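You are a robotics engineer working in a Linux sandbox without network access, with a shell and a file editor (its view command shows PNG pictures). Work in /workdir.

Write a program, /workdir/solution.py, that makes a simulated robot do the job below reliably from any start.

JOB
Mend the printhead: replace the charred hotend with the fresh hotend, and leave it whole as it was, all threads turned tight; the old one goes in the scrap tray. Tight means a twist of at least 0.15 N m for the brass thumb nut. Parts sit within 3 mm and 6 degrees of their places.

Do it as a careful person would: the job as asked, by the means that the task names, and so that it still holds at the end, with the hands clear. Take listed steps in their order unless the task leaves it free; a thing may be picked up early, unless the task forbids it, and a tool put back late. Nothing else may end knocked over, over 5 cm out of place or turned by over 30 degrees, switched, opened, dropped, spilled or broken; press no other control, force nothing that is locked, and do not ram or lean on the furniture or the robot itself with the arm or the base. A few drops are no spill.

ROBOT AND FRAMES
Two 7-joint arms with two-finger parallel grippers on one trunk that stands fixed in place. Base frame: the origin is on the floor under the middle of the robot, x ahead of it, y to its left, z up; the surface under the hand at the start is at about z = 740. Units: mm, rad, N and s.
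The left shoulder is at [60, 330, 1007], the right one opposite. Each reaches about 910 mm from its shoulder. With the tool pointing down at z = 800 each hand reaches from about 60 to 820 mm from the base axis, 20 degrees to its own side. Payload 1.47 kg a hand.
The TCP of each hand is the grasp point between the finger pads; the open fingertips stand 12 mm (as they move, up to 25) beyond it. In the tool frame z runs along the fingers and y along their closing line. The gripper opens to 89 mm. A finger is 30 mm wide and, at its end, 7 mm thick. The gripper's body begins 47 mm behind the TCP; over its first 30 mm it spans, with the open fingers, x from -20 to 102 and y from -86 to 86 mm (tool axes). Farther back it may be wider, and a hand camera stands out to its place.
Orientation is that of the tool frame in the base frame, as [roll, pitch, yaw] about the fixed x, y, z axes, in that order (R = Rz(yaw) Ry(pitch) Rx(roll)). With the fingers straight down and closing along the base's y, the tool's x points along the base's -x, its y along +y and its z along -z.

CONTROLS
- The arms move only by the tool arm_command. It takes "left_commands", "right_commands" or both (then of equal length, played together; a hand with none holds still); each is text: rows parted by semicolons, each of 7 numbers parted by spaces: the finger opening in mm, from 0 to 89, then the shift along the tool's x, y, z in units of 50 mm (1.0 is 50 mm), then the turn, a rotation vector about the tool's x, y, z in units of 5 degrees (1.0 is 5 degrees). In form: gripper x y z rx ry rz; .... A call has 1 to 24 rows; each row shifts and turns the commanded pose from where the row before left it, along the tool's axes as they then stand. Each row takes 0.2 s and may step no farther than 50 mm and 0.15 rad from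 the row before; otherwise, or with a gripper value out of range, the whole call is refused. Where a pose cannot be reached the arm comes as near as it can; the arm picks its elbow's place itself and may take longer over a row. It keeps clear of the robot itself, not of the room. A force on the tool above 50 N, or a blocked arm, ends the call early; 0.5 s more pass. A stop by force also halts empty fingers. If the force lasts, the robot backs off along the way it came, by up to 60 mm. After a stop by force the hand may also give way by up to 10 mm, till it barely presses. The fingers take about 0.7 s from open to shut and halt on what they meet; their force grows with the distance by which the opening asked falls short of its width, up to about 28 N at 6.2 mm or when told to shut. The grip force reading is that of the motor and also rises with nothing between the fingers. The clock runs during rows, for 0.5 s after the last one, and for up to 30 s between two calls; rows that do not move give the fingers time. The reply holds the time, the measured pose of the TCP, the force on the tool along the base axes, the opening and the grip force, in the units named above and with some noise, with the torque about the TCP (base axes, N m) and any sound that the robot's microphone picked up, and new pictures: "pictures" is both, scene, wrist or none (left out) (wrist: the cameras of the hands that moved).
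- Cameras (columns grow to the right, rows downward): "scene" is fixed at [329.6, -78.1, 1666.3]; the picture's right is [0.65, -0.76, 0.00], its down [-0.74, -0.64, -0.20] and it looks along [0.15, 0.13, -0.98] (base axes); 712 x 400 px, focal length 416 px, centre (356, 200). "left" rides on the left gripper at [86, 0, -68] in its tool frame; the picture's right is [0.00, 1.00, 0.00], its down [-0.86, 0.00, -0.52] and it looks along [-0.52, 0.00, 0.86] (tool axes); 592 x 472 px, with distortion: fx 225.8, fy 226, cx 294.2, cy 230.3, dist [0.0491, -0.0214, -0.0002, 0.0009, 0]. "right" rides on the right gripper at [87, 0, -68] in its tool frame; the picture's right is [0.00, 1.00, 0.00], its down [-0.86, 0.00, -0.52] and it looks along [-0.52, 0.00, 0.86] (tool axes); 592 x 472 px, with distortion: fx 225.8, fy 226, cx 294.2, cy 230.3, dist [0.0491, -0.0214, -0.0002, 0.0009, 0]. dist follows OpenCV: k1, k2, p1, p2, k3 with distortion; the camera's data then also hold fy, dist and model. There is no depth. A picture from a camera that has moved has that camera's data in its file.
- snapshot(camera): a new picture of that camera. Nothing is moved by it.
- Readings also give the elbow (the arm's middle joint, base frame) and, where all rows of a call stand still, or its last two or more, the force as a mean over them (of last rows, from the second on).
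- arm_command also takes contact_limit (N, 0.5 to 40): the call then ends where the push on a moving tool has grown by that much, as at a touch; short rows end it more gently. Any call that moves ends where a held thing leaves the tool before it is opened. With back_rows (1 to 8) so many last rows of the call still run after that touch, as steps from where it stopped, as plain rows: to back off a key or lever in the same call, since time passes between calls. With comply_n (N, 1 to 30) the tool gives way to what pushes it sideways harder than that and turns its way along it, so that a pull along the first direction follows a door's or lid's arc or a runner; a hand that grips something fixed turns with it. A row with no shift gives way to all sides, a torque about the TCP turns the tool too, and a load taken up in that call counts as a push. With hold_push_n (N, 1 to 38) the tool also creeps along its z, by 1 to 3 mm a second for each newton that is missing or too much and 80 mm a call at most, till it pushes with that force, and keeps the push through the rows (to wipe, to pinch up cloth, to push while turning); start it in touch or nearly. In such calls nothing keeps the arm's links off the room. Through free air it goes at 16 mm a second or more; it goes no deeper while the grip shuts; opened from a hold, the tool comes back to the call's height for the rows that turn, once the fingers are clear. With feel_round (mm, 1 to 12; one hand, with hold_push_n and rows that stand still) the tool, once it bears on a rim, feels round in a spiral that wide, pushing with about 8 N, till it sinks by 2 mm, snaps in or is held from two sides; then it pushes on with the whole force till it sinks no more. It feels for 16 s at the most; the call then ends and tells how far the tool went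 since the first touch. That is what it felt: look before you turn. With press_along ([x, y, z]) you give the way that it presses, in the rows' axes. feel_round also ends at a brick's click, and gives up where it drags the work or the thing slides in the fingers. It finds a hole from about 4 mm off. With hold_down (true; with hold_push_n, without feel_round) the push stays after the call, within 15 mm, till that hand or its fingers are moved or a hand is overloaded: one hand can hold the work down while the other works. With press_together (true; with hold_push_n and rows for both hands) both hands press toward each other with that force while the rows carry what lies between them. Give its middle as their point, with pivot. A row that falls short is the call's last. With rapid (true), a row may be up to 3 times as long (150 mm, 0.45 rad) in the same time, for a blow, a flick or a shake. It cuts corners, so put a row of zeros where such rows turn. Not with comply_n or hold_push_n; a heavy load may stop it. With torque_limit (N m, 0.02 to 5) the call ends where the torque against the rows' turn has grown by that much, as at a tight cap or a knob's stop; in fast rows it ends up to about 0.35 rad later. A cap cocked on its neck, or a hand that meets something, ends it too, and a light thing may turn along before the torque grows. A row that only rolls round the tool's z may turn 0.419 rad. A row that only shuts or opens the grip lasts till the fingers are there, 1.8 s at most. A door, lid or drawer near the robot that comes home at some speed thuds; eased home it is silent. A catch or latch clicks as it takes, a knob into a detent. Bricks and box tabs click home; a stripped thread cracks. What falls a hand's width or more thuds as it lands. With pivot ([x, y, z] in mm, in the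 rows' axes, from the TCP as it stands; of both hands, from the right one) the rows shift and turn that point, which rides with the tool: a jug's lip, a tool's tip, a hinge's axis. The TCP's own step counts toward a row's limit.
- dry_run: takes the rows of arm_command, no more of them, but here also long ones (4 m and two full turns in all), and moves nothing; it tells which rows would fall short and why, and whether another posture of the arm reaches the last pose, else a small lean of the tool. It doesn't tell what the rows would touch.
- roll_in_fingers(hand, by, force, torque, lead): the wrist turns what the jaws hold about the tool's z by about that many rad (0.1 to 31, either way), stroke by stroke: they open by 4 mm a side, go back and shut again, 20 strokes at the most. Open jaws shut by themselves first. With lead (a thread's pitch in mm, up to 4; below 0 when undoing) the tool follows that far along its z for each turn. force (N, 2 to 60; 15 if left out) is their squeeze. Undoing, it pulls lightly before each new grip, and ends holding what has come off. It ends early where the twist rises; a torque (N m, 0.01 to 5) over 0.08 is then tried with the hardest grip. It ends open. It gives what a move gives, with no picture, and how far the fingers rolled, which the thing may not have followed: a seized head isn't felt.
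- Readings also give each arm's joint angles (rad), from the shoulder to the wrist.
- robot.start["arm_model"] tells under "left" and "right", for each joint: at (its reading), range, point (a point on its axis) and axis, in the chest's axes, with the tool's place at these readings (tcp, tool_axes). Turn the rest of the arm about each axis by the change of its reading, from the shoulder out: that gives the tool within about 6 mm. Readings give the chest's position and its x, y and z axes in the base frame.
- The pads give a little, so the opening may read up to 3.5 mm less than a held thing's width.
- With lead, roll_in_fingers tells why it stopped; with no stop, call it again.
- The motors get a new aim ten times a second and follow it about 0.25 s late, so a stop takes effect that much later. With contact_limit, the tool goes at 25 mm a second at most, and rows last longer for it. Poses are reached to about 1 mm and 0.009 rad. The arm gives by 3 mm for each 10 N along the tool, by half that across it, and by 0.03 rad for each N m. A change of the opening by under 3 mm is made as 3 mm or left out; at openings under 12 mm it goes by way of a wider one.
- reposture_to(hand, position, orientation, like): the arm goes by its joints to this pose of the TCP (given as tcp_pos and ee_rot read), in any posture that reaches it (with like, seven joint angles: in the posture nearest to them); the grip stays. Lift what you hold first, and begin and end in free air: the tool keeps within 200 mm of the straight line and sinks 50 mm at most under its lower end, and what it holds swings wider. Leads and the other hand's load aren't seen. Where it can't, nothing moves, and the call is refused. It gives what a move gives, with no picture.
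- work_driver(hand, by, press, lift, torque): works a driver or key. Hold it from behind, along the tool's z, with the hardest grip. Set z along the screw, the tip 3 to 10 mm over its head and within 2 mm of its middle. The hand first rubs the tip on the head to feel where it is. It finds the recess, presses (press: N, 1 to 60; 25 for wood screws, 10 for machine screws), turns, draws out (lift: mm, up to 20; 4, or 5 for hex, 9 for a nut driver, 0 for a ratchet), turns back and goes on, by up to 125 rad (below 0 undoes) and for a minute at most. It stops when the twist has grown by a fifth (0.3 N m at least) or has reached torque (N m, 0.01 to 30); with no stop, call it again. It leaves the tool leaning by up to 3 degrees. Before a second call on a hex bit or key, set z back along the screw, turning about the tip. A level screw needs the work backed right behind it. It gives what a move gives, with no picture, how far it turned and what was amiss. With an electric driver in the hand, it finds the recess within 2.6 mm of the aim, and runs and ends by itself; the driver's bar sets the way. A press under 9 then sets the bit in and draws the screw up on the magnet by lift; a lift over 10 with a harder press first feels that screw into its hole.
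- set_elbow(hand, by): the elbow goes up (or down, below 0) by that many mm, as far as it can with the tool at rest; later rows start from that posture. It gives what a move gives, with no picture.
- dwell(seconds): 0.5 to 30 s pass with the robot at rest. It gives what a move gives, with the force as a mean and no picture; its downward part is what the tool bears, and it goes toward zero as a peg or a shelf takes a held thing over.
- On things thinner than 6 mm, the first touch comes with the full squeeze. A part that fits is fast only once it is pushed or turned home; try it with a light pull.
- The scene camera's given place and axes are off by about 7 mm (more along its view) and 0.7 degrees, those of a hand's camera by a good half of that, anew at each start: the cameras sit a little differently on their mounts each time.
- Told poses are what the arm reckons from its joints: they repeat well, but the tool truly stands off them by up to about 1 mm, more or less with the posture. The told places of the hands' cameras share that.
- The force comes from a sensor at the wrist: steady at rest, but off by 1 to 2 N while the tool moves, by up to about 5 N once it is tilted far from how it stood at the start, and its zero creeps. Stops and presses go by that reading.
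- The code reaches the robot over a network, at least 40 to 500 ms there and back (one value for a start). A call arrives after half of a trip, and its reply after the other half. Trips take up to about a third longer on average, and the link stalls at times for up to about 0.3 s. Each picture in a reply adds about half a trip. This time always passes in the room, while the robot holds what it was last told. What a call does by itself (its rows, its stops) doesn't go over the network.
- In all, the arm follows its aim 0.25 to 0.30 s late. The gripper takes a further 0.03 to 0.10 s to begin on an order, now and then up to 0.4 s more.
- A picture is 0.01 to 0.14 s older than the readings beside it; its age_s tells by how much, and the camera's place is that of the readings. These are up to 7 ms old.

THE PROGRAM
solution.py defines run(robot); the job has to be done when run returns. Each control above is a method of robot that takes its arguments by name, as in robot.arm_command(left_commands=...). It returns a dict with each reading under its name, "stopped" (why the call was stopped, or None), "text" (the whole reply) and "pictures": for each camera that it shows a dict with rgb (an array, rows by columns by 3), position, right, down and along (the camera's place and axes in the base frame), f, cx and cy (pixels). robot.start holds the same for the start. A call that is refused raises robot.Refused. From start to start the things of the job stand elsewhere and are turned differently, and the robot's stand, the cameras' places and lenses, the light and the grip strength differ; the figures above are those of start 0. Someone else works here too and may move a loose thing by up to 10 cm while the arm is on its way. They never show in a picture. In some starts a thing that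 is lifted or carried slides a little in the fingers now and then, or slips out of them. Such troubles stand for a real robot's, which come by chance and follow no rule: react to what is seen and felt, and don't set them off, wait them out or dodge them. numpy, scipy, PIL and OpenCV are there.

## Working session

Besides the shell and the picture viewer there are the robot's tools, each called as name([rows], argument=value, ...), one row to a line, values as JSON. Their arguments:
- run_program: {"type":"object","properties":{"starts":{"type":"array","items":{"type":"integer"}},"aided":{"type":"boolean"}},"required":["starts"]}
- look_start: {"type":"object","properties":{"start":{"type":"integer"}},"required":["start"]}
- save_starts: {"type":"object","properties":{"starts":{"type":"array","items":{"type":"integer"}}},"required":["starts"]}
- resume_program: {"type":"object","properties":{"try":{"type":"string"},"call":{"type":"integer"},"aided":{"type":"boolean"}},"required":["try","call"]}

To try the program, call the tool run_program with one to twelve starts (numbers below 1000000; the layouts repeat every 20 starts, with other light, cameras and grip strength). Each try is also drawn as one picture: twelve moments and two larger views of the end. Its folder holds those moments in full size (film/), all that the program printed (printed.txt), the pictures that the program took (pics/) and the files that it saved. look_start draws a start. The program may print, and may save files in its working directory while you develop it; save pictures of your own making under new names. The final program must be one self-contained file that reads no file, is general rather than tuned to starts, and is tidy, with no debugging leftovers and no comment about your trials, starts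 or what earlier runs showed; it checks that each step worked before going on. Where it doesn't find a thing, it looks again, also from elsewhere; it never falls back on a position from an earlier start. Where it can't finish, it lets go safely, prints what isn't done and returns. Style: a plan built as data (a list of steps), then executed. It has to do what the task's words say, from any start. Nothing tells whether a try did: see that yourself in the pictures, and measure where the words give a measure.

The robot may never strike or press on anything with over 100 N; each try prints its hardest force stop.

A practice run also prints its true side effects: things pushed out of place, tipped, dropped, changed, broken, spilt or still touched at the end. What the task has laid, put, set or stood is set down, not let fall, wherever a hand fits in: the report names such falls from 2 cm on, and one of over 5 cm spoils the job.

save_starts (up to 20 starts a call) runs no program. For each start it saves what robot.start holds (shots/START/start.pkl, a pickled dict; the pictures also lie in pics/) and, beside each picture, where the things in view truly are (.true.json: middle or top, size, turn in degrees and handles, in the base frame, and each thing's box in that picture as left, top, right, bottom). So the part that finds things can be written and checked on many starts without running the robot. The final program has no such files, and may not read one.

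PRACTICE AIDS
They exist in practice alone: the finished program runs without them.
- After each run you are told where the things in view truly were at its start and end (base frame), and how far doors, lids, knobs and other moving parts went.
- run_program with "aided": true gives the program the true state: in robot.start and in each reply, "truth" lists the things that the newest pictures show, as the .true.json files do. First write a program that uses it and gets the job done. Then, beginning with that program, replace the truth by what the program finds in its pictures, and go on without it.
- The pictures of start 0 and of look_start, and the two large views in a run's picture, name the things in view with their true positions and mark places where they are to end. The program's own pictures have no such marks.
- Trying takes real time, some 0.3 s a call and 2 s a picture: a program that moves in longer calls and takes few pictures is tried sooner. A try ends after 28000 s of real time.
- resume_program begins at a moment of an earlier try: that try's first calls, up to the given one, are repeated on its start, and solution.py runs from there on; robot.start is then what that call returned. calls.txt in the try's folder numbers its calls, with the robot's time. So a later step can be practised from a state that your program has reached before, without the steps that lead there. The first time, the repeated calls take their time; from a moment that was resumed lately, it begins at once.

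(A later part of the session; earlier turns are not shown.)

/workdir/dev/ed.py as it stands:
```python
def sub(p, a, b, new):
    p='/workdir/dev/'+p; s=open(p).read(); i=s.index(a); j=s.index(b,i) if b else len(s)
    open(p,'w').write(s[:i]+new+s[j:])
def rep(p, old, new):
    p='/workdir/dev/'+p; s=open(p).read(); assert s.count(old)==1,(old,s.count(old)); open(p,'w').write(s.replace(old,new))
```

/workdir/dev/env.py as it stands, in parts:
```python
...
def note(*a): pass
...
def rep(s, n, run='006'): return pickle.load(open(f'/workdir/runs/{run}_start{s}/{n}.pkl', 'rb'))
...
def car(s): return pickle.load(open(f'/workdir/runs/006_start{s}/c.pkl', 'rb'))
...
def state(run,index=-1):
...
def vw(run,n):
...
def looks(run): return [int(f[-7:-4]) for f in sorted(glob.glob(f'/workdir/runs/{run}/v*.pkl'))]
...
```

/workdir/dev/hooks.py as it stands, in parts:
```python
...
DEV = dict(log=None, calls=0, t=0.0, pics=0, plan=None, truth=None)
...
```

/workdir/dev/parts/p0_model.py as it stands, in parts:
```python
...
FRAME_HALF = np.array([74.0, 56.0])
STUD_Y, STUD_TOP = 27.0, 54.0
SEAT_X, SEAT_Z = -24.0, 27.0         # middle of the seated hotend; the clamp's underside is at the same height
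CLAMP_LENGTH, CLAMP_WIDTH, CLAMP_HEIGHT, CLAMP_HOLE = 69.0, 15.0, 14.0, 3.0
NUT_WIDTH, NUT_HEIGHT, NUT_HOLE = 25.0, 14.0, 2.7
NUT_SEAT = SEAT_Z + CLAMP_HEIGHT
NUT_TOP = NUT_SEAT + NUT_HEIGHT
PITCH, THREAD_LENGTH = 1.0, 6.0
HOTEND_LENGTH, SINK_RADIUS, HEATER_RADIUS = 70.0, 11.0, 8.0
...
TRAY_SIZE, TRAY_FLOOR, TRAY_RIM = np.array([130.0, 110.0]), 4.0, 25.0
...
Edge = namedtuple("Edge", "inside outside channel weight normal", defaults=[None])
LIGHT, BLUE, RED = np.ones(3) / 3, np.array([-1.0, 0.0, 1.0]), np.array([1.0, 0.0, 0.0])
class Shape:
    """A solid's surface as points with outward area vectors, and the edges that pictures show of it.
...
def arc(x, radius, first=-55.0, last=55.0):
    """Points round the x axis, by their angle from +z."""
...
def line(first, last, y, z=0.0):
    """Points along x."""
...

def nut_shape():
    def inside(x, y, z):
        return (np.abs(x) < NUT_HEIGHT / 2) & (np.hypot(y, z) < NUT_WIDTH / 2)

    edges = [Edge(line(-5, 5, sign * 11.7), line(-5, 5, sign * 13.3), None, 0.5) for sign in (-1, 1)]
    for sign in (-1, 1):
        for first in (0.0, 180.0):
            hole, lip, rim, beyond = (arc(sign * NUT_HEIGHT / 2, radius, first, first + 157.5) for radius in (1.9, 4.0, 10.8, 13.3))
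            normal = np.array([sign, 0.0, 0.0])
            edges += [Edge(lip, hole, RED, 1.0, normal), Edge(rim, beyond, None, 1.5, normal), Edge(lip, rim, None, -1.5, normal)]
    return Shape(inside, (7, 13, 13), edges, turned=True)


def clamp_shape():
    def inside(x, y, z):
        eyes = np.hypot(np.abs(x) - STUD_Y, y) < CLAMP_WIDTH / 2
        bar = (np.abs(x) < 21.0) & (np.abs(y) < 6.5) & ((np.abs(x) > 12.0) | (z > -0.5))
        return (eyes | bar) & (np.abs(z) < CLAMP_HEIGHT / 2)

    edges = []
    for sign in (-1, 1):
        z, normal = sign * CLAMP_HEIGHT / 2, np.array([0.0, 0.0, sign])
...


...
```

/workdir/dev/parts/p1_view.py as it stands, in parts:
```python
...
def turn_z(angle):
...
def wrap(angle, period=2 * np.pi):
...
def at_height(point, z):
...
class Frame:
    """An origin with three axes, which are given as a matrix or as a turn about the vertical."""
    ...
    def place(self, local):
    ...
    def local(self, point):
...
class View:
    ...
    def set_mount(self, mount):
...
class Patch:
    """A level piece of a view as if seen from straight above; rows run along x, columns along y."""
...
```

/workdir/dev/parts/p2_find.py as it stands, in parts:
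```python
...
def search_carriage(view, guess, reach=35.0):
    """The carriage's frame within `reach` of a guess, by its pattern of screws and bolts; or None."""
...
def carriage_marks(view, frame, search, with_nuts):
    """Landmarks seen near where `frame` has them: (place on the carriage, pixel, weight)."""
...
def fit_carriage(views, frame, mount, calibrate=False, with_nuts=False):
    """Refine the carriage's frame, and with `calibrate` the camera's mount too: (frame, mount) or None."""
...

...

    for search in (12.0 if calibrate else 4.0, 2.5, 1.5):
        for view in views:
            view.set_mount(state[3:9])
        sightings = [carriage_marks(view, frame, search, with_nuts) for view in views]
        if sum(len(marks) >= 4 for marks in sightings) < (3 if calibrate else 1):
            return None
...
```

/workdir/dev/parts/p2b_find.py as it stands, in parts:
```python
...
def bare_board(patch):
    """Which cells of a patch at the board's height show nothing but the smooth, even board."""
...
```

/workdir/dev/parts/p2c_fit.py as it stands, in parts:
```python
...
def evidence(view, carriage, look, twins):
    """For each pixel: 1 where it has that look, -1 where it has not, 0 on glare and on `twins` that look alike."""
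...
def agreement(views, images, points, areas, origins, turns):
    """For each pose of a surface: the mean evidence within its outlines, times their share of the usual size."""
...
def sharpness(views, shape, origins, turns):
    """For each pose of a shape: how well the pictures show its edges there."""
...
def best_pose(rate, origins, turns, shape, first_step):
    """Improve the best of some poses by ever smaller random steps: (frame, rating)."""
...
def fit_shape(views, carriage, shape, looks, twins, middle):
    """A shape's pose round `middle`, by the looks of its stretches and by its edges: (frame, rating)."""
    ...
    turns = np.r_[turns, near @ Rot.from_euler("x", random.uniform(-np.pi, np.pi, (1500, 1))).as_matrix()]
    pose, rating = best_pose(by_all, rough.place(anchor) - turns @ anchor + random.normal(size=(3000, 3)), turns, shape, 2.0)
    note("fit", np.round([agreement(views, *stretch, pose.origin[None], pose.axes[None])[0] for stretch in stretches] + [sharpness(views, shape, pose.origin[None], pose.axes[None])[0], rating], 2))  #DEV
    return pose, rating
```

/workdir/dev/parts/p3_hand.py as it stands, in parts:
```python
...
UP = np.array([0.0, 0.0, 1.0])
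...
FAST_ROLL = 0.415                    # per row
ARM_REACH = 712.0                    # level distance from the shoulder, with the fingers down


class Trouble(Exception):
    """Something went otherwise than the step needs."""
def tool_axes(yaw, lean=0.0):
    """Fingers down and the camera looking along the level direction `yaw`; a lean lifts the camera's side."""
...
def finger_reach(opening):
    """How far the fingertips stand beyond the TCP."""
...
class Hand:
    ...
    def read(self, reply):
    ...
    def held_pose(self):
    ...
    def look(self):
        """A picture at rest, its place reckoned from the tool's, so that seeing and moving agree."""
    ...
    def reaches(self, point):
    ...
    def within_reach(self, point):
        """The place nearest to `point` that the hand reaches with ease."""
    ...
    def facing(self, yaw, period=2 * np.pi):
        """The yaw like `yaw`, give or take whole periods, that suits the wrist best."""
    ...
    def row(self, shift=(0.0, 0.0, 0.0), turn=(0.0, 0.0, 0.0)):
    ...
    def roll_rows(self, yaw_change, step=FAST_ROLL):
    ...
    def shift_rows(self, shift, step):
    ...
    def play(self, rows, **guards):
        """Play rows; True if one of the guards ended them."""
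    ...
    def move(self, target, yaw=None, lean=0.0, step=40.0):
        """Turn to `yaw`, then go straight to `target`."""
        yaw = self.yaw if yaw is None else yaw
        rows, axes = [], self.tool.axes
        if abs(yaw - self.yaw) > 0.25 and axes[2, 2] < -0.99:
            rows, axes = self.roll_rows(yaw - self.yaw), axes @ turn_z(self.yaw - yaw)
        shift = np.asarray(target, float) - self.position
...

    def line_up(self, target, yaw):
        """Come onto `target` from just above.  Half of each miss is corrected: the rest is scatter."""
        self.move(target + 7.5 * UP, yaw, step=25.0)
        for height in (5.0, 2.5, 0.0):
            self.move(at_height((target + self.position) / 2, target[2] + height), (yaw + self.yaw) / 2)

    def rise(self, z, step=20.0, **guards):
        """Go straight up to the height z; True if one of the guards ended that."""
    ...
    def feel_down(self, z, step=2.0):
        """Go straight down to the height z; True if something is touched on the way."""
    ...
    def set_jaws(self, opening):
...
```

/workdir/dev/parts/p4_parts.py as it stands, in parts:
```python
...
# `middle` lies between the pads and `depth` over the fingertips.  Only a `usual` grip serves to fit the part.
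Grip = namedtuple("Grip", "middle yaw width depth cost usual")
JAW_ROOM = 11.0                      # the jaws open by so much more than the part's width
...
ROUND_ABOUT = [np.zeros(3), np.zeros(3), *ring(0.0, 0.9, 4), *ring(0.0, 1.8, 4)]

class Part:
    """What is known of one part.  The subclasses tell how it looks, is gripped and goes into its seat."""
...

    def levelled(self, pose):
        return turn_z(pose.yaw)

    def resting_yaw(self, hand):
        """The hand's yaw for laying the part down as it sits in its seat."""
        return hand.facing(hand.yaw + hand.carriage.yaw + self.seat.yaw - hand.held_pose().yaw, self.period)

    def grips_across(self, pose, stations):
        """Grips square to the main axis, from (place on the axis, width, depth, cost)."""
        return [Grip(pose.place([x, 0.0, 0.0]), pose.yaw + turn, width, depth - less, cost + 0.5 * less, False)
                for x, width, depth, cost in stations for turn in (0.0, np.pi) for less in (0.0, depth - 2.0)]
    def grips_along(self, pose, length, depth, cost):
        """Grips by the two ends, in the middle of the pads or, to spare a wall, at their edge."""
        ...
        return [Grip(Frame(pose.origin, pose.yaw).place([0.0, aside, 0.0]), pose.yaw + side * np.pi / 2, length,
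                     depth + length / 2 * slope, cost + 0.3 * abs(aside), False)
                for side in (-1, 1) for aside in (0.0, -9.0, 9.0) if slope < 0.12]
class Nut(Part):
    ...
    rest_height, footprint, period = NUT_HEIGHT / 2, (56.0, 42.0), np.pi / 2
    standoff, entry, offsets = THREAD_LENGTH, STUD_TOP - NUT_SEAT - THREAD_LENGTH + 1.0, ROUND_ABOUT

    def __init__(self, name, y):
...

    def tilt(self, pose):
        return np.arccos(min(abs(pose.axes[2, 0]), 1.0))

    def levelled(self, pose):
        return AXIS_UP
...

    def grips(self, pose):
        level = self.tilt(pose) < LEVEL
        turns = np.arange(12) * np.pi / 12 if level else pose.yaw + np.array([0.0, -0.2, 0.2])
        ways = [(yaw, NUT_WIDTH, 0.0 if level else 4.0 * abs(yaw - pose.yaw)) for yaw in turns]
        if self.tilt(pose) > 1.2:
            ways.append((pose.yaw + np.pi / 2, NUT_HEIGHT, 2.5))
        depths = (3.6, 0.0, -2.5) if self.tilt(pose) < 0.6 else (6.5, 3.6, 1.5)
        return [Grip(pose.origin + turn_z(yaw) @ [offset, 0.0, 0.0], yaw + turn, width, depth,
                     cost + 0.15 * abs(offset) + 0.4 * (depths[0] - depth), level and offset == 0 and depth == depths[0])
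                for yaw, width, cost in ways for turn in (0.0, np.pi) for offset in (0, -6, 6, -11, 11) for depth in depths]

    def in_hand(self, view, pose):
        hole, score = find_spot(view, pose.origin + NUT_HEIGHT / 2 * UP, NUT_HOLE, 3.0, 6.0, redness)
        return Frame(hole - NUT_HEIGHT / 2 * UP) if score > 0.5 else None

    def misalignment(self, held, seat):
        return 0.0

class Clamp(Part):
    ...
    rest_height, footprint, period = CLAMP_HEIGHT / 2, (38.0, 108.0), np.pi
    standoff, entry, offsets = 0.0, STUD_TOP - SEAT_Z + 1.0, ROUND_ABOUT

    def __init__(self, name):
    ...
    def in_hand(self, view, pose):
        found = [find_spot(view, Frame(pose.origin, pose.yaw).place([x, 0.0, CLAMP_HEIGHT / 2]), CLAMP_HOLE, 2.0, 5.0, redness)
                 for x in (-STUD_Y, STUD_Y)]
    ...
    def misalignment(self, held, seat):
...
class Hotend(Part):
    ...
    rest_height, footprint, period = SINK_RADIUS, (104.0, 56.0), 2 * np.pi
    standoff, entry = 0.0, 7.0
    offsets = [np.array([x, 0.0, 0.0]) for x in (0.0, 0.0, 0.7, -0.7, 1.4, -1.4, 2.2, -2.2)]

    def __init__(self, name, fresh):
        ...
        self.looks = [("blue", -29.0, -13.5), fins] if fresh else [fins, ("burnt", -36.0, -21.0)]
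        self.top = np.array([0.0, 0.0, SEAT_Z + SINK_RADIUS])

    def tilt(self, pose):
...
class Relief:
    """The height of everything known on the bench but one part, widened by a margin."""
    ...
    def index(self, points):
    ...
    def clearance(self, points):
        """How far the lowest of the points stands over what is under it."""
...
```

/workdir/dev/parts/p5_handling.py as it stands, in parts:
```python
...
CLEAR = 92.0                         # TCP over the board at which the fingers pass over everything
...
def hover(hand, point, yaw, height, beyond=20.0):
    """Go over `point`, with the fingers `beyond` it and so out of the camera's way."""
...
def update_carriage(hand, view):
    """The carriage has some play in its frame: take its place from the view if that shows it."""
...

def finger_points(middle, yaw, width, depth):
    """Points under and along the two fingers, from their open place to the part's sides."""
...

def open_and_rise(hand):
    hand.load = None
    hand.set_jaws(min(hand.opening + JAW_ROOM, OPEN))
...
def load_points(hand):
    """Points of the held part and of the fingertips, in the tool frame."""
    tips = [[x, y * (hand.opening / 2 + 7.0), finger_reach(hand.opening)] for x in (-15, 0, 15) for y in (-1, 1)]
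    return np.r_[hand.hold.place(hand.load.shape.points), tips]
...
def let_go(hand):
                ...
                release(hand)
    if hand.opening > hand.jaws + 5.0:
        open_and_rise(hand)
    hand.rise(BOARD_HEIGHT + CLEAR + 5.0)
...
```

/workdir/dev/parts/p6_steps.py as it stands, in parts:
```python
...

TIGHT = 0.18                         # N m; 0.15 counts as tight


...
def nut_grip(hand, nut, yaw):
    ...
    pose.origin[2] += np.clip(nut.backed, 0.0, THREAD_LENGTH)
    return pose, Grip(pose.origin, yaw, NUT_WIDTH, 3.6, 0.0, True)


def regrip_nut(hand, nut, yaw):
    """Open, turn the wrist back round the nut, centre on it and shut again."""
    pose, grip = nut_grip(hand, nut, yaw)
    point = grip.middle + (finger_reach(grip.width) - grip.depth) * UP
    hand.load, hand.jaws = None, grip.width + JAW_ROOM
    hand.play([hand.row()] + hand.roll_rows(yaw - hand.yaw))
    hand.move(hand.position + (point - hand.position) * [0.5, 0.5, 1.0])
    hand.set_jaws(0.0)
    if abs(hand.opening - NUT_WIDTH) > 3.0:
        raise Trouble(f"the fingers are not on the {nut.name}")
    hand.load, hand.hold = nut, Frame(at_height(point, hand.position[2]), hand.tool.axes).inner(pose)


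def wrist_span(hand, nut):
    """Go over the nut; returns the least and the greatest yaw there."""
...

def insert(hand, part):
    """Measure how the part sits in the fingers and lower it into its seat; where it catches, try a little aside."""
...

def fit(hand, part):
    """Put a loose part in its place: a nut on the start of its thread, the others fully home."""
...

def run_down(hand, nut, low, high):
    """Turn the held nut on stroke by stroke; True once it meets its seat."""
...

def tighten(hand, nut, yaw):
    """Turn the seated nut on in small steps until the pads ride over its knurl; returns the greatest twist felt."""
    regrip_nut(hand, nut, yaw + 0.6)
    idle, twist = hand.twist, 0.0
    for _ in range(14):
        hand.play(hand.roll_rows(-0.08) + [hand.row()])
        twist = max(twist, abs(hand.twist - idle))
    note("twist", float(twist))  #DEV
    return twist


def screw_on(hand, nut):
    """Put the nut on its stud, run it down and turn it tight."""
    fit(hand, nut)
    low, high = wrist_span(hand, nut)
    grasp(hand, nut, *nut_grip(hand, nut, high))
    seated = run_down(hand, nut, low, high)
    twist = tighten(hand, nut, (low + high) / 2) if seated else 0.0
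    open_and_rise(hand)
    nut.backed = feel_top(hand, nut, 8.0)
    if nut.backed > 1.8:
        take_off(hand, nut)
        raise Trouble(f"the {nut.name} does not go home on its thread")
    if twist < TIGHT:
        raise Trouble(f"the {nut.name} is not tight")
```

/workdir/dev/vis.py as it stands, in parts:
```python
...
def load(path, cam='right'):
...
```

```bash
cd /workdir/dev; python3 - <<'E'
exec(open('ed.py').read())
p='parts/p0_model.py'
rep(p,'NUT_WIDTH, NUT_HEIGHT, NUT_HOLE = 25.0, 14.0, 2.7\n','NUT_WIDTH, NUT_HEIGHT, NUT_HOLE = 25.0, 14.0, 2.7\nBOSS_RADIUS, BOSS_HEIGHT = 6.5, 4.0  # under the nut\'s knurled disc\n')
sub(p,'def nut_shape():','def clamp_shape','''def nut_shape():
    top, shoulder = NUT_HEIGHT / 2, BOSS_HEIGHT - NUT_HEIGHT / 2

    def inside(x, y, z):
        return (np.abs(x) < top) & (np.hypot(y, z) < np.where(x > shoulder, NUT_WIDTH / 2, BOSS_RADIUS))

    up, down = np.array([1.0, 0.0, 0.0]), np.array([-1.0, 0.0, 0.0])
    edges = [Edge(line(shoulder + 1, top - 2, sign * 11.7), line(shoulder + 1, top - 2, sign * 13.3), None, 0.5) for sign in (-1, 1)]
    for half in ((-78.75, 78.75), (101.25, 258.75)):
        edges += [Edge(arc(top, 4.0, *half), arc(top, 1.9, *half), RED, 1.0, up),
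                  Edge(arc(top, 10.8, *half), arc(top, 13.3, *half), None, 1.5, up),
                  Edge(arc(top, 4.0, *half), arc(top, 9.5, *half), None, -1.5, up),
                  Edge(arc(-top, 4.6, *half), arc(-top, 1.9, *half), RED, 1.0, down),
                  Edge(arc(shoulder, 11.2, *half), arc(shoulder, 13.5, *half), None, 1.5, down),
                  Edge(arc(shoulder, 10.0, *half), arc(shoulder, 11.2, *half), None, -1.5, down)]
    edges += [Edge(arc(top, 5.5), arc(top, 7.5), None, -1.5, up),
              Edge(arc(-top, 5.3), arc(shoulder - 1.5, BOSS_RADIUS), None, 1.0, down)]
    return Shape(inside, (7, 13, 13), edges, turned=True)


''')
E
cat > /tmp/a9.py <<'E'
exec(open('/workdir/dev/env.py').read())
from multiprocessing import Pool
shape=nut_shape()
jobs=[]
for f in sorted(glob.glob('/workdir/runs/01[2-9]_start*/located.txt')):
    for l in open(f):
        e=eval(l)
        if 'nut' in e['part'] and e['truth'] and e['rating']>0.5: jobs.append((f.split('/')[-2],e))
def job(a):
    run,e=a; ds=[vw(run,n) for n in e['looks']]; views=[d['view'] for d in ds]; car=ds[0]['frame']
    tw={'brass':np.concatenate([Frame(*p).place(shape.points) for n,p in e['others'] if 'nut' in n] or [np.zeros((0,3))])}
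    t=time.time(); pose,r=fit_shape(views,car,shape,[('brass',-99,99)],tw,np.array(e['place'])); t=time.time()-t
    images=[evidence(v,car,'brass',tw['brass']) for v in views]
    def rate(o,T): return agreement(views,images,shape.points,shape.areas,o,T)+2*sharpness(views,shape,o,T)
    rng=np.random.default_rng(1); flip=pose.axes@turn_z(np.pi)
    p2,r2=best_pose(rate,pose.origin+rng.normal(size=(300,3))*2,np.repeat(flip[None],300,0),shape,1.0)
    return f"{run} {e['looks'][0]} true t{e['truth']['tilt']} tilt {np.degrees(np.arccos(pose.axes[2,0])):.0f} err {pose.origin-e['truth']['centre']} z {car.local(pose.origin)[2]:.1f} r {r:.2f} | other tilt {np.degrees(np.arccos(p2.axes[2,0])):.0f} z {car.local(p2.origin)[2]:.1f} r {r2:.2f}  {t:.1f}s"
cv2.setNumThreads(1)
with Pool(8) as P: print('\n'.join(P.map(job,jobs)))
E
nproc; OMP_NUM_THREADS=1 python3 /tmp/a9.py
```

```text
2
012_start3 132 true t0 tilt 2 err [-0.44 -0.21 -0.15] z 6.8 r 2.19 | other tilt 179 z 9.3 r 2.09  10.8s
012_start6 86 true t0 tilt 2 err [0.24 0.02 0.25] z 6.3 r 2.20 | other tilt 176 z 8.9 r 2.07  10.9s
012_start6 145 true t0 tilt 1 err [-0.1   1.    0.09] z 6.3 r 2.24 | other tilt 178 z 8.7 r 2.09  10.7s
013_start0 274 true t0 tilt 3 err [-0.24  0.09  0.66] z 7.0 r 2.12 | other tilt 178 z 9.4 r 2.00  11.0s
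013_start0 375 true t0 tilt 3 err [ 0.41 -1.09  0.03] z 7.1 r 2.07 | other tilt 178 z 8.9 r 1.96  11.1s
013_start0 494 true t0 tilt 6 err [-0.22 -0.14  0.62] z 7.7 r 2.08 | other tilt 174 z 9.7 r 1.97  11.1s
013_start1 266 true t0 tilt 8 err [-0.74  0.14  0.94] z 7.2 r 1.96 | other tilt 178 z 8.4 r 1.90  11.0s
013_start1 361 true t0 tilt 4 err [0.67 0.59 0.93] z 6.7 r 2.06 | other tilt 174 z 8.4 r 1.93  11.1s
013_start10 266 true t0 tilt 9 err [-1.07 -0.43  0.85] z 7.0 r 2.16 | other tilt 176 z 8.6 r 2.03  9.6s
013_start10 367 true t0 tilt 3 err [ 0.54  0.49 -0.26] z 6.0 r 2.10 | other tilt 177 z 8.4 r 2.00  9.6s
013_start11 413 true t0 tilt 2 err [-0.38  0.08  0.44] z 6.8 r 2.05 | other tilt 179 z 9.4 r 1.91  9.6s
013_start11 507 true t0 tilt 7 err [-1.06 -0.72  0.03] z 5.3 r 2.03 | other tilt 173 z 6.5 r 1.88  9.4s
013_start15 285 true t0 tilt 5 err [ 0.38 -0.04  0.65] z 6.7 r 2.07 | other tilt 175 z 8.5 r 1.99  9.4s
013_start15 317 true t0 tilt 4 err [0.06 0.34 0.65] z 6.7 r 2.19 | other tilt 176 z 8.5 r 2.13  9.2s
013_start15 412 true t0 tilt 3 err [-0.75 -0.19 -0.3 ] z 6.4 r 2.13 | other tilt 174 z 8.2 r 2.04  9.3s
013_start15 517 true t0 tilt 2 err [-0.36  0.04 -0.04] z 6.7 r 2.14 | other tilt 177 z 8.5 r 2.05  9.3s
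013_start16 261 true t0 tilt 3 err [ 0.19 -0.33  0.86] z 6.9 r 2.07 | other tilt 179 z 8.6 r 1.97  8.0s
013_start16 362 true t0 tilt 4 err [-0.07 -0.27  0.95] z 7.0 r 1.98 | other tilt 176 z 8.6 r 1.90  8.1s
013_start17 262 true t0 tilt 6 err [1.33 0.17 1.05] z 6.6 r 2.06 | other tilt 176 z 8.5 r 1.96  7.9s
013_start17 393 true t0 tilt 9 err [-0.56  0.19  1.12] z 6.9 r 2.10 | other tilt 179 z 8.3 r 1.99  7.9s
013_start3 434 true t0 tilt 2 err [0.18 0.33 0.56] z 7.3 r 2.17 | other tilt 178 z 9.0 r 2.06  7.9s
013_start3 530 true t0 tilt 2 err [0.83 0.93 1.13] z 7.3 r 2.05 | other tilt 177 z 9.1 r 1.99  7.9s
013_start5 294 true t0 tilt 9 err [-0.62 -0.92  1.09] z 7.3 r 1.98 | other tilt 178 z 8.4 r 1.92  8.0s
013_start5 319 true t0 tilt 8 err [-0.69 -0.43  1.02] z 7.3 r 1.96 | other tilt 177 z 8.5 r 1.89  7.9s
013_start5 414 true t0 tilt 6 err [-0.46  0.15  0.8 ] z 6.9 r 2.07 | other tilt 174 z 8.4 r 1.97  8.6s
013_start6 286 true t0 tilt 1 err [-0.36  0.76 -0.02] z 6.2 r 2.23 | other tilt 177 z 8.8 r 2.11  8.4s
013_start6 381 true t0 tilt 5 err [0.35 0.45 0.11] z 6.3 r 2.24 | other tilt 176 z 8.4 r 2.12  8.5s
013_start6 404 true t152 tilt 153 err [0.38 0.58 0.36] z 11.5 r 2.43 | other tilt 20 z 10.0 r 1.59  8.6s
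013_start6 429 true t180 tilt 178 err [ 0.03 -0.26  0.96] z 7.1 r 2.39 | other tilt 3 z 3.9 r 1.81  8.6s
013_start6 523 true t180 tilt 177 err [-0.05  0.47  1.04] z 7.2 r 2.39 | other tilt 5 z 4.5 r 1.82  8.6s
013_start9 261 true t0 tilt 2 err [0.12 0.04 0.65] z 6.6 r 2.14 | other tilt 179 z 9.1 r 2.04  8.5s
013_start9 404 true t0 tilt 175 err [ 0.45 -0.    3.55] z 9.3 r 2.11 | other tilt 6 z 7.1 r 2.23  8.5s
```

```bash
cd /workdir/dev; python3 - <<'E'
exec(open('ed.py').read())
p='parts/p0_model.py'
rep(p,'arc(-top, 1.9, *half), RED, 1.0, down)','arc(-top, 1.9, *half), RED, 0.7, down)')
rep(p,'arc(shoulder, 13.5, *half), None, 1.5, down)','arc(shoulder, 13.5, *half), None, 1.1, down)')
rep(p,'BOSS_RADIUS), None, 1.0, down)','BOSS_RADIUS), None, 2.0, down)')
p='parts/p2c_fit.py'
rep(p,'''    pose, rating = best_pose(by_all, rough.place(anchor) - turns @ anchor + random.normal(size=(3000, 3)), turns, shape, 2.0)
''','''    pose, _ = best_pose(by_all, rough.place(anchor) - turns @ anchor + random.normal(size=(3000, 3)), turns, shape, 2.0)
    turns = pose.axes @ Rot.from_euler("zx", np.pi / 2 * np.mgrid[0:4:2, :4].reshape(2, -1).T).as_matrix()
    pose, rating = best_pose(by_all, np.tile(pose.origin, (16, 1)), np.tile(turns, (2, 1, 1)), shape, 2.0)
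''')
E
sed -i 's/Pool(8)/Pool(2)/' /tmp/a9.py; OMP_NUM_THREADS=1 python3 /tmp/a9.py
```

```text
012_start3 132 true t0 tilt 2 err [-0.45 -0.21 -0.15] z 6.8 r 2.23 | other tilt 174 z 9.2 r 1.79  3.8s
012_start6 86 true t0 tilt 2 err [0.19 0.   0.26] z 6.3 r 2.24 | other tilt 175 z 8.1 r 1.77  3.8s
012_start6 145 true t0 tilt 2 err [-0.08  0.94  0.18] z 6.4 r 2.29 | other tilt 177 z 8.8 r 1.78  4.6s
013_start0 274 true t0 tilt 3 err [-0.3   0.16  0.63] z 7.0 r 2.17 | other tilt 175 z 9.2 r 1.71  4.4s
013_start0 375 true t0 tilt 5 err [ 0.48 -0.86  0.43] z 7.5 r 2.11 | other tilt 175 z 9.1 r 1.69  3.8s
013_start0 494 true t0 tilt 7 err [-0.25 -0.08  0.63] z 7.7 r 2.12 | other tilt 166 z 11.3 r 1.69  3.8s
013_start1 266 true t0 tilt 7 err [-0.65  0.18  1.03] z 7.3 r 2.00 | other tilt 178 z 8.5 r 1.63  4.6s
013_start1 361 true t0 tilt 3 err [0.71 0.61 0.88] z 6.6 r 2.10 | other tilt 174 z 8.4 r 1.65  4.3s
013_start10 266 true t0 tilt 9 err [-1.09 -0.43  0.88] z 7.0 r 2.21 | other tilt 175 z 8.0 r 1.74  4.1s
013_start10 367 true t0 tilt 3 err [ 0.55  0.37 -0.27] z 6.0 r 2.14 | other tilt 176 z 8.3 r 1.71  4.3s
013_start11 413 true t0 tilt 1 err [-0.47  0.12  0.38] z 6.7 r 2.09 | other tilt 176 z 9.3 r 1.63  4.2s
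013_start11 507 true t0 tilt 7 err [-1.12 -0.68  0.04] z 5.3 r 2.07 | other tilt 173 z 6.5 r 1.61  4.0s
013_start15 285 true t0 tilt 4 err [ 0.39 -0.03  0.61] z 6.6 r 2.11 | other tilt 174 z 8.7 r 1.72  4.0s
013_start15 317 true t0 tilt 2 err [-0.25  0.28  0.56] z 6.6 r 2.23 | other tilt 175 z 8.9 r 1.85  4.1s
013_start15 412 true t0 tilt 3 err [-0.75 -0.19 -0.3 ] z 6.4 r 2.17 | other tilt 175 z 8.4 r 1.76  4.1s
013_start15 517 true t0 tilt 3 err [-0.34  0.   -0.16] z 6.6 r 2.19 | other tilt 174 z 8.4 r 1.76  4.1s
013_start16 261 true t0 tilt 3 err [ 0.18 -0.33  1.01] z 7.1 r 2.11 | other tilt 177 z 8.8 r 1.71  4.1s
013_start16 362 true t0 tilt 4 err [-0.11 -0.33  0.99] z 7.0 r 2.02 | other tilt 176 z 8.7 r 1.63  4.5s
013_start17 262 true t0 tilt 7 err [1.4  0.11 1.19] z 6.7 r 2.10 | other tilt 172 z 9.1 r 1.69  4.6s
013_start17 393 true t0 tilt 9 err [-0.56  0.18  1.2 ] z 6.9 r 2.15 | other tilt 174 z 8.8 r 1.71  4.8s
013_start3 434 true t0 tilt 1 err [0.11 0.36 0.54] z 7.3 r 2.22 | other tilt 178 z 9.1 r 1.77  4.1s
013_start3 530 true t0 tilt 1 err [0.72 0.89 1.11] z 7.2 r 2.09 | other tilt 178 z 9.2 r 1.71  4.3s
013_start5 294 true t0 tilt 9 err [-0.52 -0.84  1.13] z 7.4 r 2.02 | other tilt 171 z 9.8 r 1.65  4.4s
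013_start5 319 true t0 tilt 7 err [-0.71 -0.36  1.07] z 7.3 r 1.99 | other tilt 177 z 8.5 r 1.63  4.3s
013_start5 414 true t0 tilt 6 err [-0.39  0.14  0.96] z 7.1 r 2.11 | other tilt 173 z 8.6 r 1.69  4.1s
013_start6 286 true t0 tilt 1 err [-0.41  0.77  0.  ] z 6.2 r 2.28 | other tilt 176 z 9.1 r 1.81  4.6s
013_start6 381 true t0 tilt 2 err [-0.1   0.28  0.38] z 6.5 r 2.28 | other tilt 172 z 8.8 r 1.81  4.0s
013_start6 404 true t152 tilt 153 err [0.39 0.59 0.37] z 11.5 r 2.32 | other tilt 41 z 11.4 r 1.62  4.1s
013_start6 429 true t180 tilt 178 err [ 0.07 -0.27  0.84] z 7.0 r 2.30 | other tilt 4 z 4.0 r 1.84  4.3s
013_start6 523 true t180 tilt 177 err [0.11 0.37 0.98] z 7.1 r 2.30 | other tilt 6 z 4.4 r 1.86  4.3s
013_start9 261 true t0 tilt 2 err [0.14 0.17 0.68] z 6.6 r 2.18 | other tilt 179 z 9.3 r 1.75  4.4s
013_start9 404 true t0 tilt 6 err [ 0.63 -0.03  1.41] z 7.1 r 2.27 | other tilt 177 z 9.4 r 1.82  4.4s
```

```bash
cd /workdir/dev; python3 - <<'E'
exec(open('ed.py').read())
# carriage fit: each view is first searched by itself
p='parts/p2_find.py'
rep(p,'''    for search in (12.0 if calibrate else 4.0, 2.5, 1.5):
        for view in views:
            view.set_mount(state[3:9])
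        sightings = [carriage_marks(view, frame, search, with_nuts) for view in views]
''','''    for search in (6.0 if calibrate else 4.0, 2.5, 1.5):
        sightings = []
        for view in views:
            view.set_mount(state[3:9])
            guide = search_carriage(view, frame.origin) if calibrate and not state[3:9].any() else None
            sightings.append(carriage_marks(view, guide or frame, search, with_nuts))
''')
p='parts/p3_hand.py'
rep(p,'''        rows, axes = [], self.tool.axes
        if abs(yaw - self.yaw) > 0.25 and axes[2, 2] < -0.99:
''','''        if abs(yaw - self.yaw) > 0.25 and self.tool.axes[2, 2] > -0.99:
            self.move(self.within_reach(self.position))
        rows, axes = [], self.tool.axes
        if abs(yaw - self.yaw) > 0.25:
''')
rep(p,'"""Turn to `yaw`, then go straight to `target`."""','"""Turn upright to `yaw`, then go straight to `target`."""')
rep(p,'''    def line_up(self, target, yaw):''','''    def line_up(self, target, yaw, lean=0.0):''')
rep(p,'self.move(target + 7.5 * UP, yaw, step=25.0)','self.move(target + 7.5 * UP, yaw, lean, step=25.0)')
rep(p,'(yaw + self.yaw) / 2)','(yaw + self.yaw) / 2, lean)')
rep(p,'''ARM_REACH = 712.0                    # level distance from the shoulder, with the fingers down
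''','''ARM_REACH = 712.0                    # level distance of the wrist from the shoulder
HAND_LENGTH = 200.0
''')
p='parts/p4_parts.py'
sub(p,'Grip = namedtuple','class Part','''Grip = namedtuple("Grip", "middle yaw width depth cost usual lean", defaults=[False, 0.0])
JAW_ROOM = 11.0                      # the jaws open by so much more than the part's width
FINGER_HALF = 15.0
GRIP_LEAN = np.radians(22.0)
LEVEL = 0.25                         # a tilt below this can't be told from none
AXIS_UP = Rot.from_euler("y", -np.pi / 2).as_matrix()


def leaning(grip, lean, cost):
    """The grip with a leaning hand, whose lower fingertip corners come no deeper."""
    return grip._replace(lean=lean, depth=grip.depth - FINGER_HALF * np.tan(abs(lean)), cost=grip.cost + cost, usual=False)


''')
rep(p,'''    def levelled(self, pose):
        return turn_z(pose.yaw)
''','''    def levelled(self, pose):
        return turn_z(pose.yaw)

    def tilt(self, pose):
        return np.arccos(np.clip(pose.axes[2] @ self.upward, -1.0, 1.0))

    def tipping_cost(self, pose, grip):
        """A part on its side should have its top toward the camera: that side comes up when the hand leans."""
        return 4.0 * (pose.axes @ self.upward @ turn_z(grip.yaw)[:, 0] > 0.5)
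''')
rep(p,'cost + 0.5 * less, False)','cost + 0.5 * less)')
rep(p,'cost + 0.3 * abs(aside), False)','cost + 0.3 * abs(aside), aside == cost == 0.0)')
rep(p,'''    standoff, entry, offsets = THREAD_LENGTH, STUD_TOP - NUT_SEAT - THREAD_LENGTH + 1.0, ROUND_ABOUT
''','''    standoff, entry, upward = THREAD_LENGTH, STUD_TOP - NUT_SEAT - THREAD_LENGTH + 1.0, np.array([1.0, 0.0, 0.0])
''')
rep(p,'''    def tilt(self, pose):
        return np.arccos(min(abs(pose.axes[2, 0]), 1.0))

''','')
sub(p,'''    def grips(self, pose):
        level = self.tilt(pose) < LEVEL''','''    def in_hand(self, view, pose):
        hole''','''    def grips(self, pose):
        """Across the disc, or by its faces.  Upside down, it is taken with a lean that adds to that of tipping it."""
        tilt, disc = self.tilt(pose), pose.place([BOSS_HEIGHT / 2, 0.0, 0.0])
        slant = min(tilt, np.pi - tilt)
        ways = [(pose.yaw + turn, NUT_WIDTH, 4.0 * abs(turn)) for turn in (0.0, -0.2, 0.2)]
        if slant < LEVEL:
            ways = [(yaw, NUT_WIDTH, 0.0) for yaw in np.arange(12) * np.pi / 12]
        if slant > 1.2:
            ways.append((pose.yaw + np.pi / 2, NUT_HEIGHT, 2.5))
        depths = (6.5, 3.6, 1.5) if slant > 0.6 else (5.6, 2.0, -0.5) if tilt < 1.0 else (3.0, 0.5)
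        grips = [Grip(disc + turn_z(yaw) @ [aside, 0.0, 0.0], yaw + turn, width, depth,
                      cost + 0.15 * abs(aside) + 0.4 * (depths[0] - depth), tilt < LEVEL and aside == 0 and depth == depths[0])
                 for yaw, width, cost in ways for turn in (0.0, np.pi) for aside in (0, -6, 6, -11, 11) for depth in depths]
        return grips + [leaning(Grip(disc + turn_z(yaw + turn) @ [3.0, 0.0, 0.0], yaw + turn, width, 4.5, cost), -GRIP_LEAN, -4.0)
                        for yaw, width, cost in ways for turn in (0.0, np.pi) if tilt > np.pi - LEVEL]

''')
rep(p,'''    standoff, entry, offsets = 0.0, STUD_TOP - SEAT_Z + 1.0, ROUND_ABOUT
''','''    standoff, entry, upward = 0.0, STUD_TOP - SEAT_Z + 1.0, UP
''')
sub(p,'''    def tilt(self, pose):
        return np.arccos(np.clip(pose.axes[2, 2]''','''    def in_hand(self, view, pose):
        found''','''    def grips(self, pose):
        stations = [(x, CLAMP_WIDTH, 4.5, 2.0 + 0.03 * abs(x)) for x in (0, -14, 14, -26, 26, -38, 38)]
        return self.grips_across(pose, stations) + self.grips_along(pose, CLAMP_LENGTH, 2.3, 0.0)

''')
rep(p,'CLAMP_HOLE, 2.0, 5.0, redness)','CLAMP_HOLE, 2.0, 7.0, redness)')
rep(p,'''    standoff, entry = 0.0, 7.0
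    offsets = [np.array([x, 0.0, 0.0]) for x in (0.0, 0.0, 0.7, -0.7, 1.4, -1.4, 2.2, -2.2)]
''','''    standoff, entry, upward = 0.0, 7.0, np.zeros(3)
''')
rep(p,'''        self.top = np.array([0.0, 0.0, SEAT_Z + SINK_RADIUS])
''','''        self.top = np.array([0.0, 0.0, SEAT_Z + SINK_RADIUS - 1.2])   # the fingertips straddle the round sink
''')
p='parts/p5_handling.py'
sub(p,'def finger_points','def open_and_rise','''def grip_frame(grip):
    """The tool's frame in a grip."""
    axes = tool_axes(grip.yaw, grip.lean)
    return Frame(grip.middle - axes[:, 2] * (finger_reach(grip.width) - grip.depth), axes)


def hand_points(grip):
    """Points under and along the two fingers, from their open place to the part's sides, and under the camera."""
    inner, outer = grip.width / 2 + 2.5, (grip.width + JAW_ROOM) / 2 + 7.0
    profile = [(y, 0.0) for y in np.linspace(inner, outer, 4)] + [(outer + 2.5, 12.0), (outer + 5.0, 24.0), (outer + 12.0, 40.0)]
    fingers = [[x, sign * y, finger_reach(grip.width) - back]
               for x in np.linspace(-FINGER_HALF, FINGER_HALF, 11) for sign in (-1, 1) for y, back in profile]
    return grip_frame(grip).place(np.r_[fingers, np.mgrid[70:116:5, -35:36:5, -47:-46].reshape(3, -1).T])


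def choose_grip(hand, part, pose, views):
    """The grip with the most room for the fingers, by the relief and by where the views show bare board."""
    relief, board = Relief(hand, part, 1), hand.carriage.origin[2]
    patches = [Patch(view, at_height(pose.origin, board), 90.0, 1.0) for view in views]
    bare = np.any([bare_board(patch) for patch in patches], axis=0)
    grips, rated = part.grips(pose), []
    if not hand.reaches(pose.origin):
        grips += [leaning(grip, GRIP_LEAN, 2.0) for grip in grips if not grip.lean]
    for grip in grips:
        yaw = hand.facing(grip.yaw)
        if abs(wrap(yaw - grip.yaw)) > 0.02 or not hand.reaches(grip_frame(grip).place([0.0, 0.0, -HAND_LENGTH])):
            continue
        tried = any(np.linalg.norm(grip.middle - other.middle) < 6.0 and abs(wrap(yaw - other.yaw, np.pi)) < 0.3
                    for other in part.refused)
        points = hand_points(grip)
        cost = grip.cost + part.tipping_cost(pose, grip) + 0.2 * abs(yaw - hand.yaw) + 12.0 * tried
        cost -= np.clip(1.5 * relief.clearance(points), -10.0, 3.0)
        if patches:
            tips = points[points[:, 2] < min(points[:, 2].min() + 1.0, board + TRAY_RIM)]
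            off_carriage = np.any(np.abs(hand.carriage.local(tips)[:, :2]) > FRAME_HALF + 2.0, axis=1)
            covered = ~bare[tuple(np.round(patches[0].index(tips)).astype(int).T)]
            cost += 14.0 * np.sum(covered & off_carriage) / max(len(tips), 1)
        rated.append((cost, grip._replace(yaw=yaw)))
    if not rated:
        raise Trouble(f"the {part.name} lies out of reach")
    cost, grip = min(rated, key=lambda item: item[0])
    note("grip", pose.local(grip.middle), np.degrees(wrap(grip.yaw - hand.carriage.yaw)).round(), np.array(grip[2:], float), "cost", float(cost), "clear", relief.clearance(hand_points(grip)))  #DEV
    return grip


def shut_on(hand, part, pose, grip):
    """Shut the fingers, which stand round the part, and make sure that they have it."""
    hand.set_jaws(0.0)
    if not -5.0 < hand.opening - grip.width < 7.0:
        raise Trouble(f"the fingers did not get the {part.name}")
    tool = grip_frame(grip)
    hand.load, hand.hold = part, Frame(at_height(tool.origin, hand.position[2]), tool.axes).inner(pose)


def grasp(hand, part, pose, grip):
    """Come down round the part and take it."""
    point, fingers = grip_frame(grip).origin, hand_points(grip)
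    over = pose.place(part.shape.points)[:, 2].max() - fingers[:, 2].min()
    over = max(over, -Relief(hand, part, 6).clearance(fingers)) + 4.0
    hand.jaws = grip.width + JAW_ROOM
    if np.linalg.norm((hand.position - point)[:2]) > 5.0 or abs(hand.yaw - grip.yaw) > 0.25:
        hover(hand, point, grip.yaw, max(CLEAR, point[2] + over + 10.0 - hand.carriage.origin[2]), 0.0)
    hand.line_up(point + over * UP, grip.yaw, grip.lean)
    part.refused.append(grip)
    if hand.feel_down(point[2], step=4.0) and hand.position[2] > point[2] + max(grip.depth - 3.0, 1.5):
        raise Trouble(f"the fingers do not get round the {part.name}")
    shut_on(hand, part, pose, grip)


''')
rep(p,'for x in (-15, 0, 15) for y in (-1, 1)]','for x in (-FINGER_HALF, 0, FINGER_HALF) for y in (-1, 1)]')
rep(p,'''    if hand.opening > hand.jaws + 5.0:
''','''    if hand.jaws < JAW_ROOM:
''')
p='parts/p6_steps.py'
rep(p,'''TIGHT = 0.18                         # N m; 0.15 counts as tight
''','''SEATED, TIGHT, FIRM = 0.1, 0.17, 0.21    # twists (N m): met the seat; surely over the 0.15 asked for; aimed at
ASIDE = [(0.0, 0.0), (0.7, 0.0), (-0.7, 0.0), (0.0, 0.0), (1.4, 0.0), (-1.4, 0.0), (0.0, 0.8), (0.0, -0.8), (2.1, 0.0), (0.0, 0.0)]
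''')
rep(p,'Grip(pose.origin, yaw, NUT_WIDTH, 3.6, 0.0, True)','Grip(pose.origin, yaw, NUT_WIDTH, 3.6, 0.0)')
sub(p,'def regrip_nut','def wrist_span','''def regrip_nut(hand, nut, yaw):
    """Open, turn the wrist back round the nut, centre on it and shut again; returns the twist read while open."""
    pose, grip = nut_grip(hand, nut, yaw)
    hand.load, hand.jaws = None, grip.width + JAW_ROOM
    hand.play([hand.row()] + hand.roll_rows(yaw - hand.yaw))
    hand.move(hand.position + (grip_frame(grip).origin - hand.position) * [0.5, 0.5, 1.0])
    idle = hand.twist
    shut_on(hand, nut, pose, grip)
    return idle


''')
sub(p,'def insert(hand, part):','def fit(hand, part)','''def aim(hand, part):
    """See how the part sits in the fingers; returns the TCP's place and the yaw that bring it into its seat."""
    view = hand.look()
    update_carriage(hand, view)
    expected, seat = hand.held_pose(), hand.carriage.outer(part.seat)
    held = part.in_hand(view, expected)
    if held is None:
        raise Trouble(f"the {part.name} sits askew in the fingers")
    # To the camera a shift toward it and a slide downward look alike, so that direction is trusted in part only.
    sight, turn = turn_z(hand.yaw)[:, 0], part.misalignment(held, seat)
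    note("held", part.name, (held.origin - expected.origin) @ turn_z(hand.yaw), float(np.degrees(turn)))  #DEV
    middle = held.origin - 0.4 * sight * (sight @ (held.origin - expected.origin))
    return seat.origin + part.standoff * UP + turn_z(turn) @ (hand.position - middle), hand.yaw + turn


def insert(hand, part):
    """Lower the held part into its seat; where it catches, look again and try a little aside."""
    for aside in ASIDE:
        point, yaw = aim(hand, part)
        hand.line_up(point + hand.carriage.axes @ [*aside, part.entry + 2.0], yaw)
        touched = hand.feel_down(point[2] - 5.0, step=1.5)
        note("insert", part.name, aside, touched, (hand.position - point) @ turn_z(yaw))  #DEV
        if not touched:
            break
        if hand.position[2] < point[2] + 2.5:
            return
        hand.rise(point[2] + part.entry + 9.0)
    raise Trouble(f"the {part.name} does not go into its place")


''')
sub(p,'def run_down(','    open_and_rise(hand)\n    nut.backed','''def tighten(hand, nut, yaw):
    """Turn the nut on in small steps, so far that the pads ride over its knurl; returns the greatest twist felt."""
    idle, twists = regrip_nut(hand, nut, yaw + 1.1), []
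    while len(twists) < 14 or len(twists) < 28 and SEATED < max(twists) < FIRM:
        hand.play(hand.roll_rows(-0.08) + [hand.row()])
        twists.append(hand.twist - idle)
    note("twist", float(max(twists)), len(twists))  #DEV
    return max(twists)


def run_down(hand, nut, low, high):
    """Turn the held nut on stroke by stroke, and tighten it where it resists; returns the greatest twist felt."""
    while nut.backed > -3.0:
        hand.play(hand.shift_rows(-1.2 * UP, 2.0))
        resists = hand.play(hand.roll_rows(low - high, FAST_ROLL if nut.backed > 1.2 else 0.14), torque_limit=0.09)
        nut.backed -= PITCH * (high - hand.yaw) / (2 * np.pi)
        note("resists with backed", float(nut.backed)) if resists else None  #DEV
        twist = tighten(hand, nut, (low + high) / 2) if resists else 0.0
        if twist > SEATED:
            return twist
        regrip_nut(hand, nut, high)
    return 0.0


def screw_on(hand, nut):
    """Put the nut on its stud, run it down and turn it tight."""
    fit(hand, nut)
    low, high = wrist_span(hand, nut)
    grasp(hand, nut, *nut_grip(hand, nut, high))
    twist = run_down(hand, nut, low, high)
''')
E
python3 build.py && python3 lint.py; sed -n '/^def fit(/,/^def tighten/p' parts/p6_steps.py; python3 - <<'E'
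exec(open('/workdir/dev/env.py').read())
for run in ['013_start%d'%s for s in (7,9,15)]:
    ds=[vw(run,n) for n in looks(run)[2:6]]; t=time.time(); f=fit_carriage([d['view'] for d in ds],ds[0]['frame'],np.zeros(6),True,True); print(run,f and (f[0].origin,f[1]),time.time()-t)
for s in range(20):
    T=json.load(open(glob.glob(f'/workdir/shots/{s}/**/*scene*.true.json',recursive=True)[0])); T=T if isinstance(T,list) else T.get('things',T)
    c=[x for x in T if x['name']=='fresh hotend']
    if c: print(s,c[0]['centre'],round(np.hypot(c[0]['centre'][0]-60,c[0]['centre'][1]+330)),end='; ')
E
```

```text
1618 lines
unused: ['time', 'base64']
long lines: -
def fit(hand, part):
    """Put a loose part in its place: a nut on the start of its thread, the others fully home."""
    look_at_carriage(hand)
    if part.fitted or not take_for_fitting(hand, part):
        return
    seat, yaw = hand.carriage.outer(part.seat), behind(hand)
    point = seat.origin - tool_axes(yaw) @ hand.hold.origin
    if isinstance(part, Hotend):
        carry(hand, point - hand.carriage.axes @ [22.0, 0.0, 0.0], yaw)
    carry(hand, point, yaw)
    insert(hand, part)
    release(hand)
    if isinstance(part, Nut):
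        part.backed = THREAD_LENGTH
    elif feel_top(hand, part) > 1.8:
        raise Trouble(f"the {part.name} stands too high")
    part.fitted = True


def tighten(hand, nut, yaw):
013_start7 (array([639.54, -30.91, 749.  ]), array([ 5.25,  2.19,  5.4 , -0.01,  0.01,  0.  ])) 2.7815916538238525
013_start9 (array([490.14,  69.97, 749.  ]), array([ 3.03,  2.41, 13.76, -0.  , -0.  , -0.  ])) 2.7394232749938965
013_start15 (array([590.06,  70.08, 749.  ]), array([-5.25, -4.56, -7.28,  0.  ,  0.  ,  0.  ])) 2.774707078933716
0 [492.0, -155.0, 760.0] 466; 1 [443.0, -117.0, 760.0] 438; 2 [488.0, -199.0, 760.0] 448; 3 [441.0, -250.0, 760.0] 389; 4 [551.0, -218.0, 760.0] 504; 5 [470.0, -183.0, 760.0] 436; 6 [567.0, -163.0, 760.0] 534; 7 [660.0, -223.0, 760.0] 609; 8 [637.0, -228.0, 760.0] 586; 9 [451.0, -47.0, 760.0] 483; 10 [485.0, -173.0, 760.0] 453; 11 [400.0, -151.0, 760.0] 384; 12 [515.0, -195.0, 760.0] 475; 13 [470.0, -280.0, 760.0] 413; 14 [596.0, -259.0, 760.0] 541; 15 [558.0, -160.0, 760.0] 526; 16 [589.0, -303.0, 760.0] 530; 17 [438.0, -207.0, 760.0] 398; 18 [526.0, -171.0, 760.0] 492; 19 [550.0, -236.0, 760.0] 499; 
```

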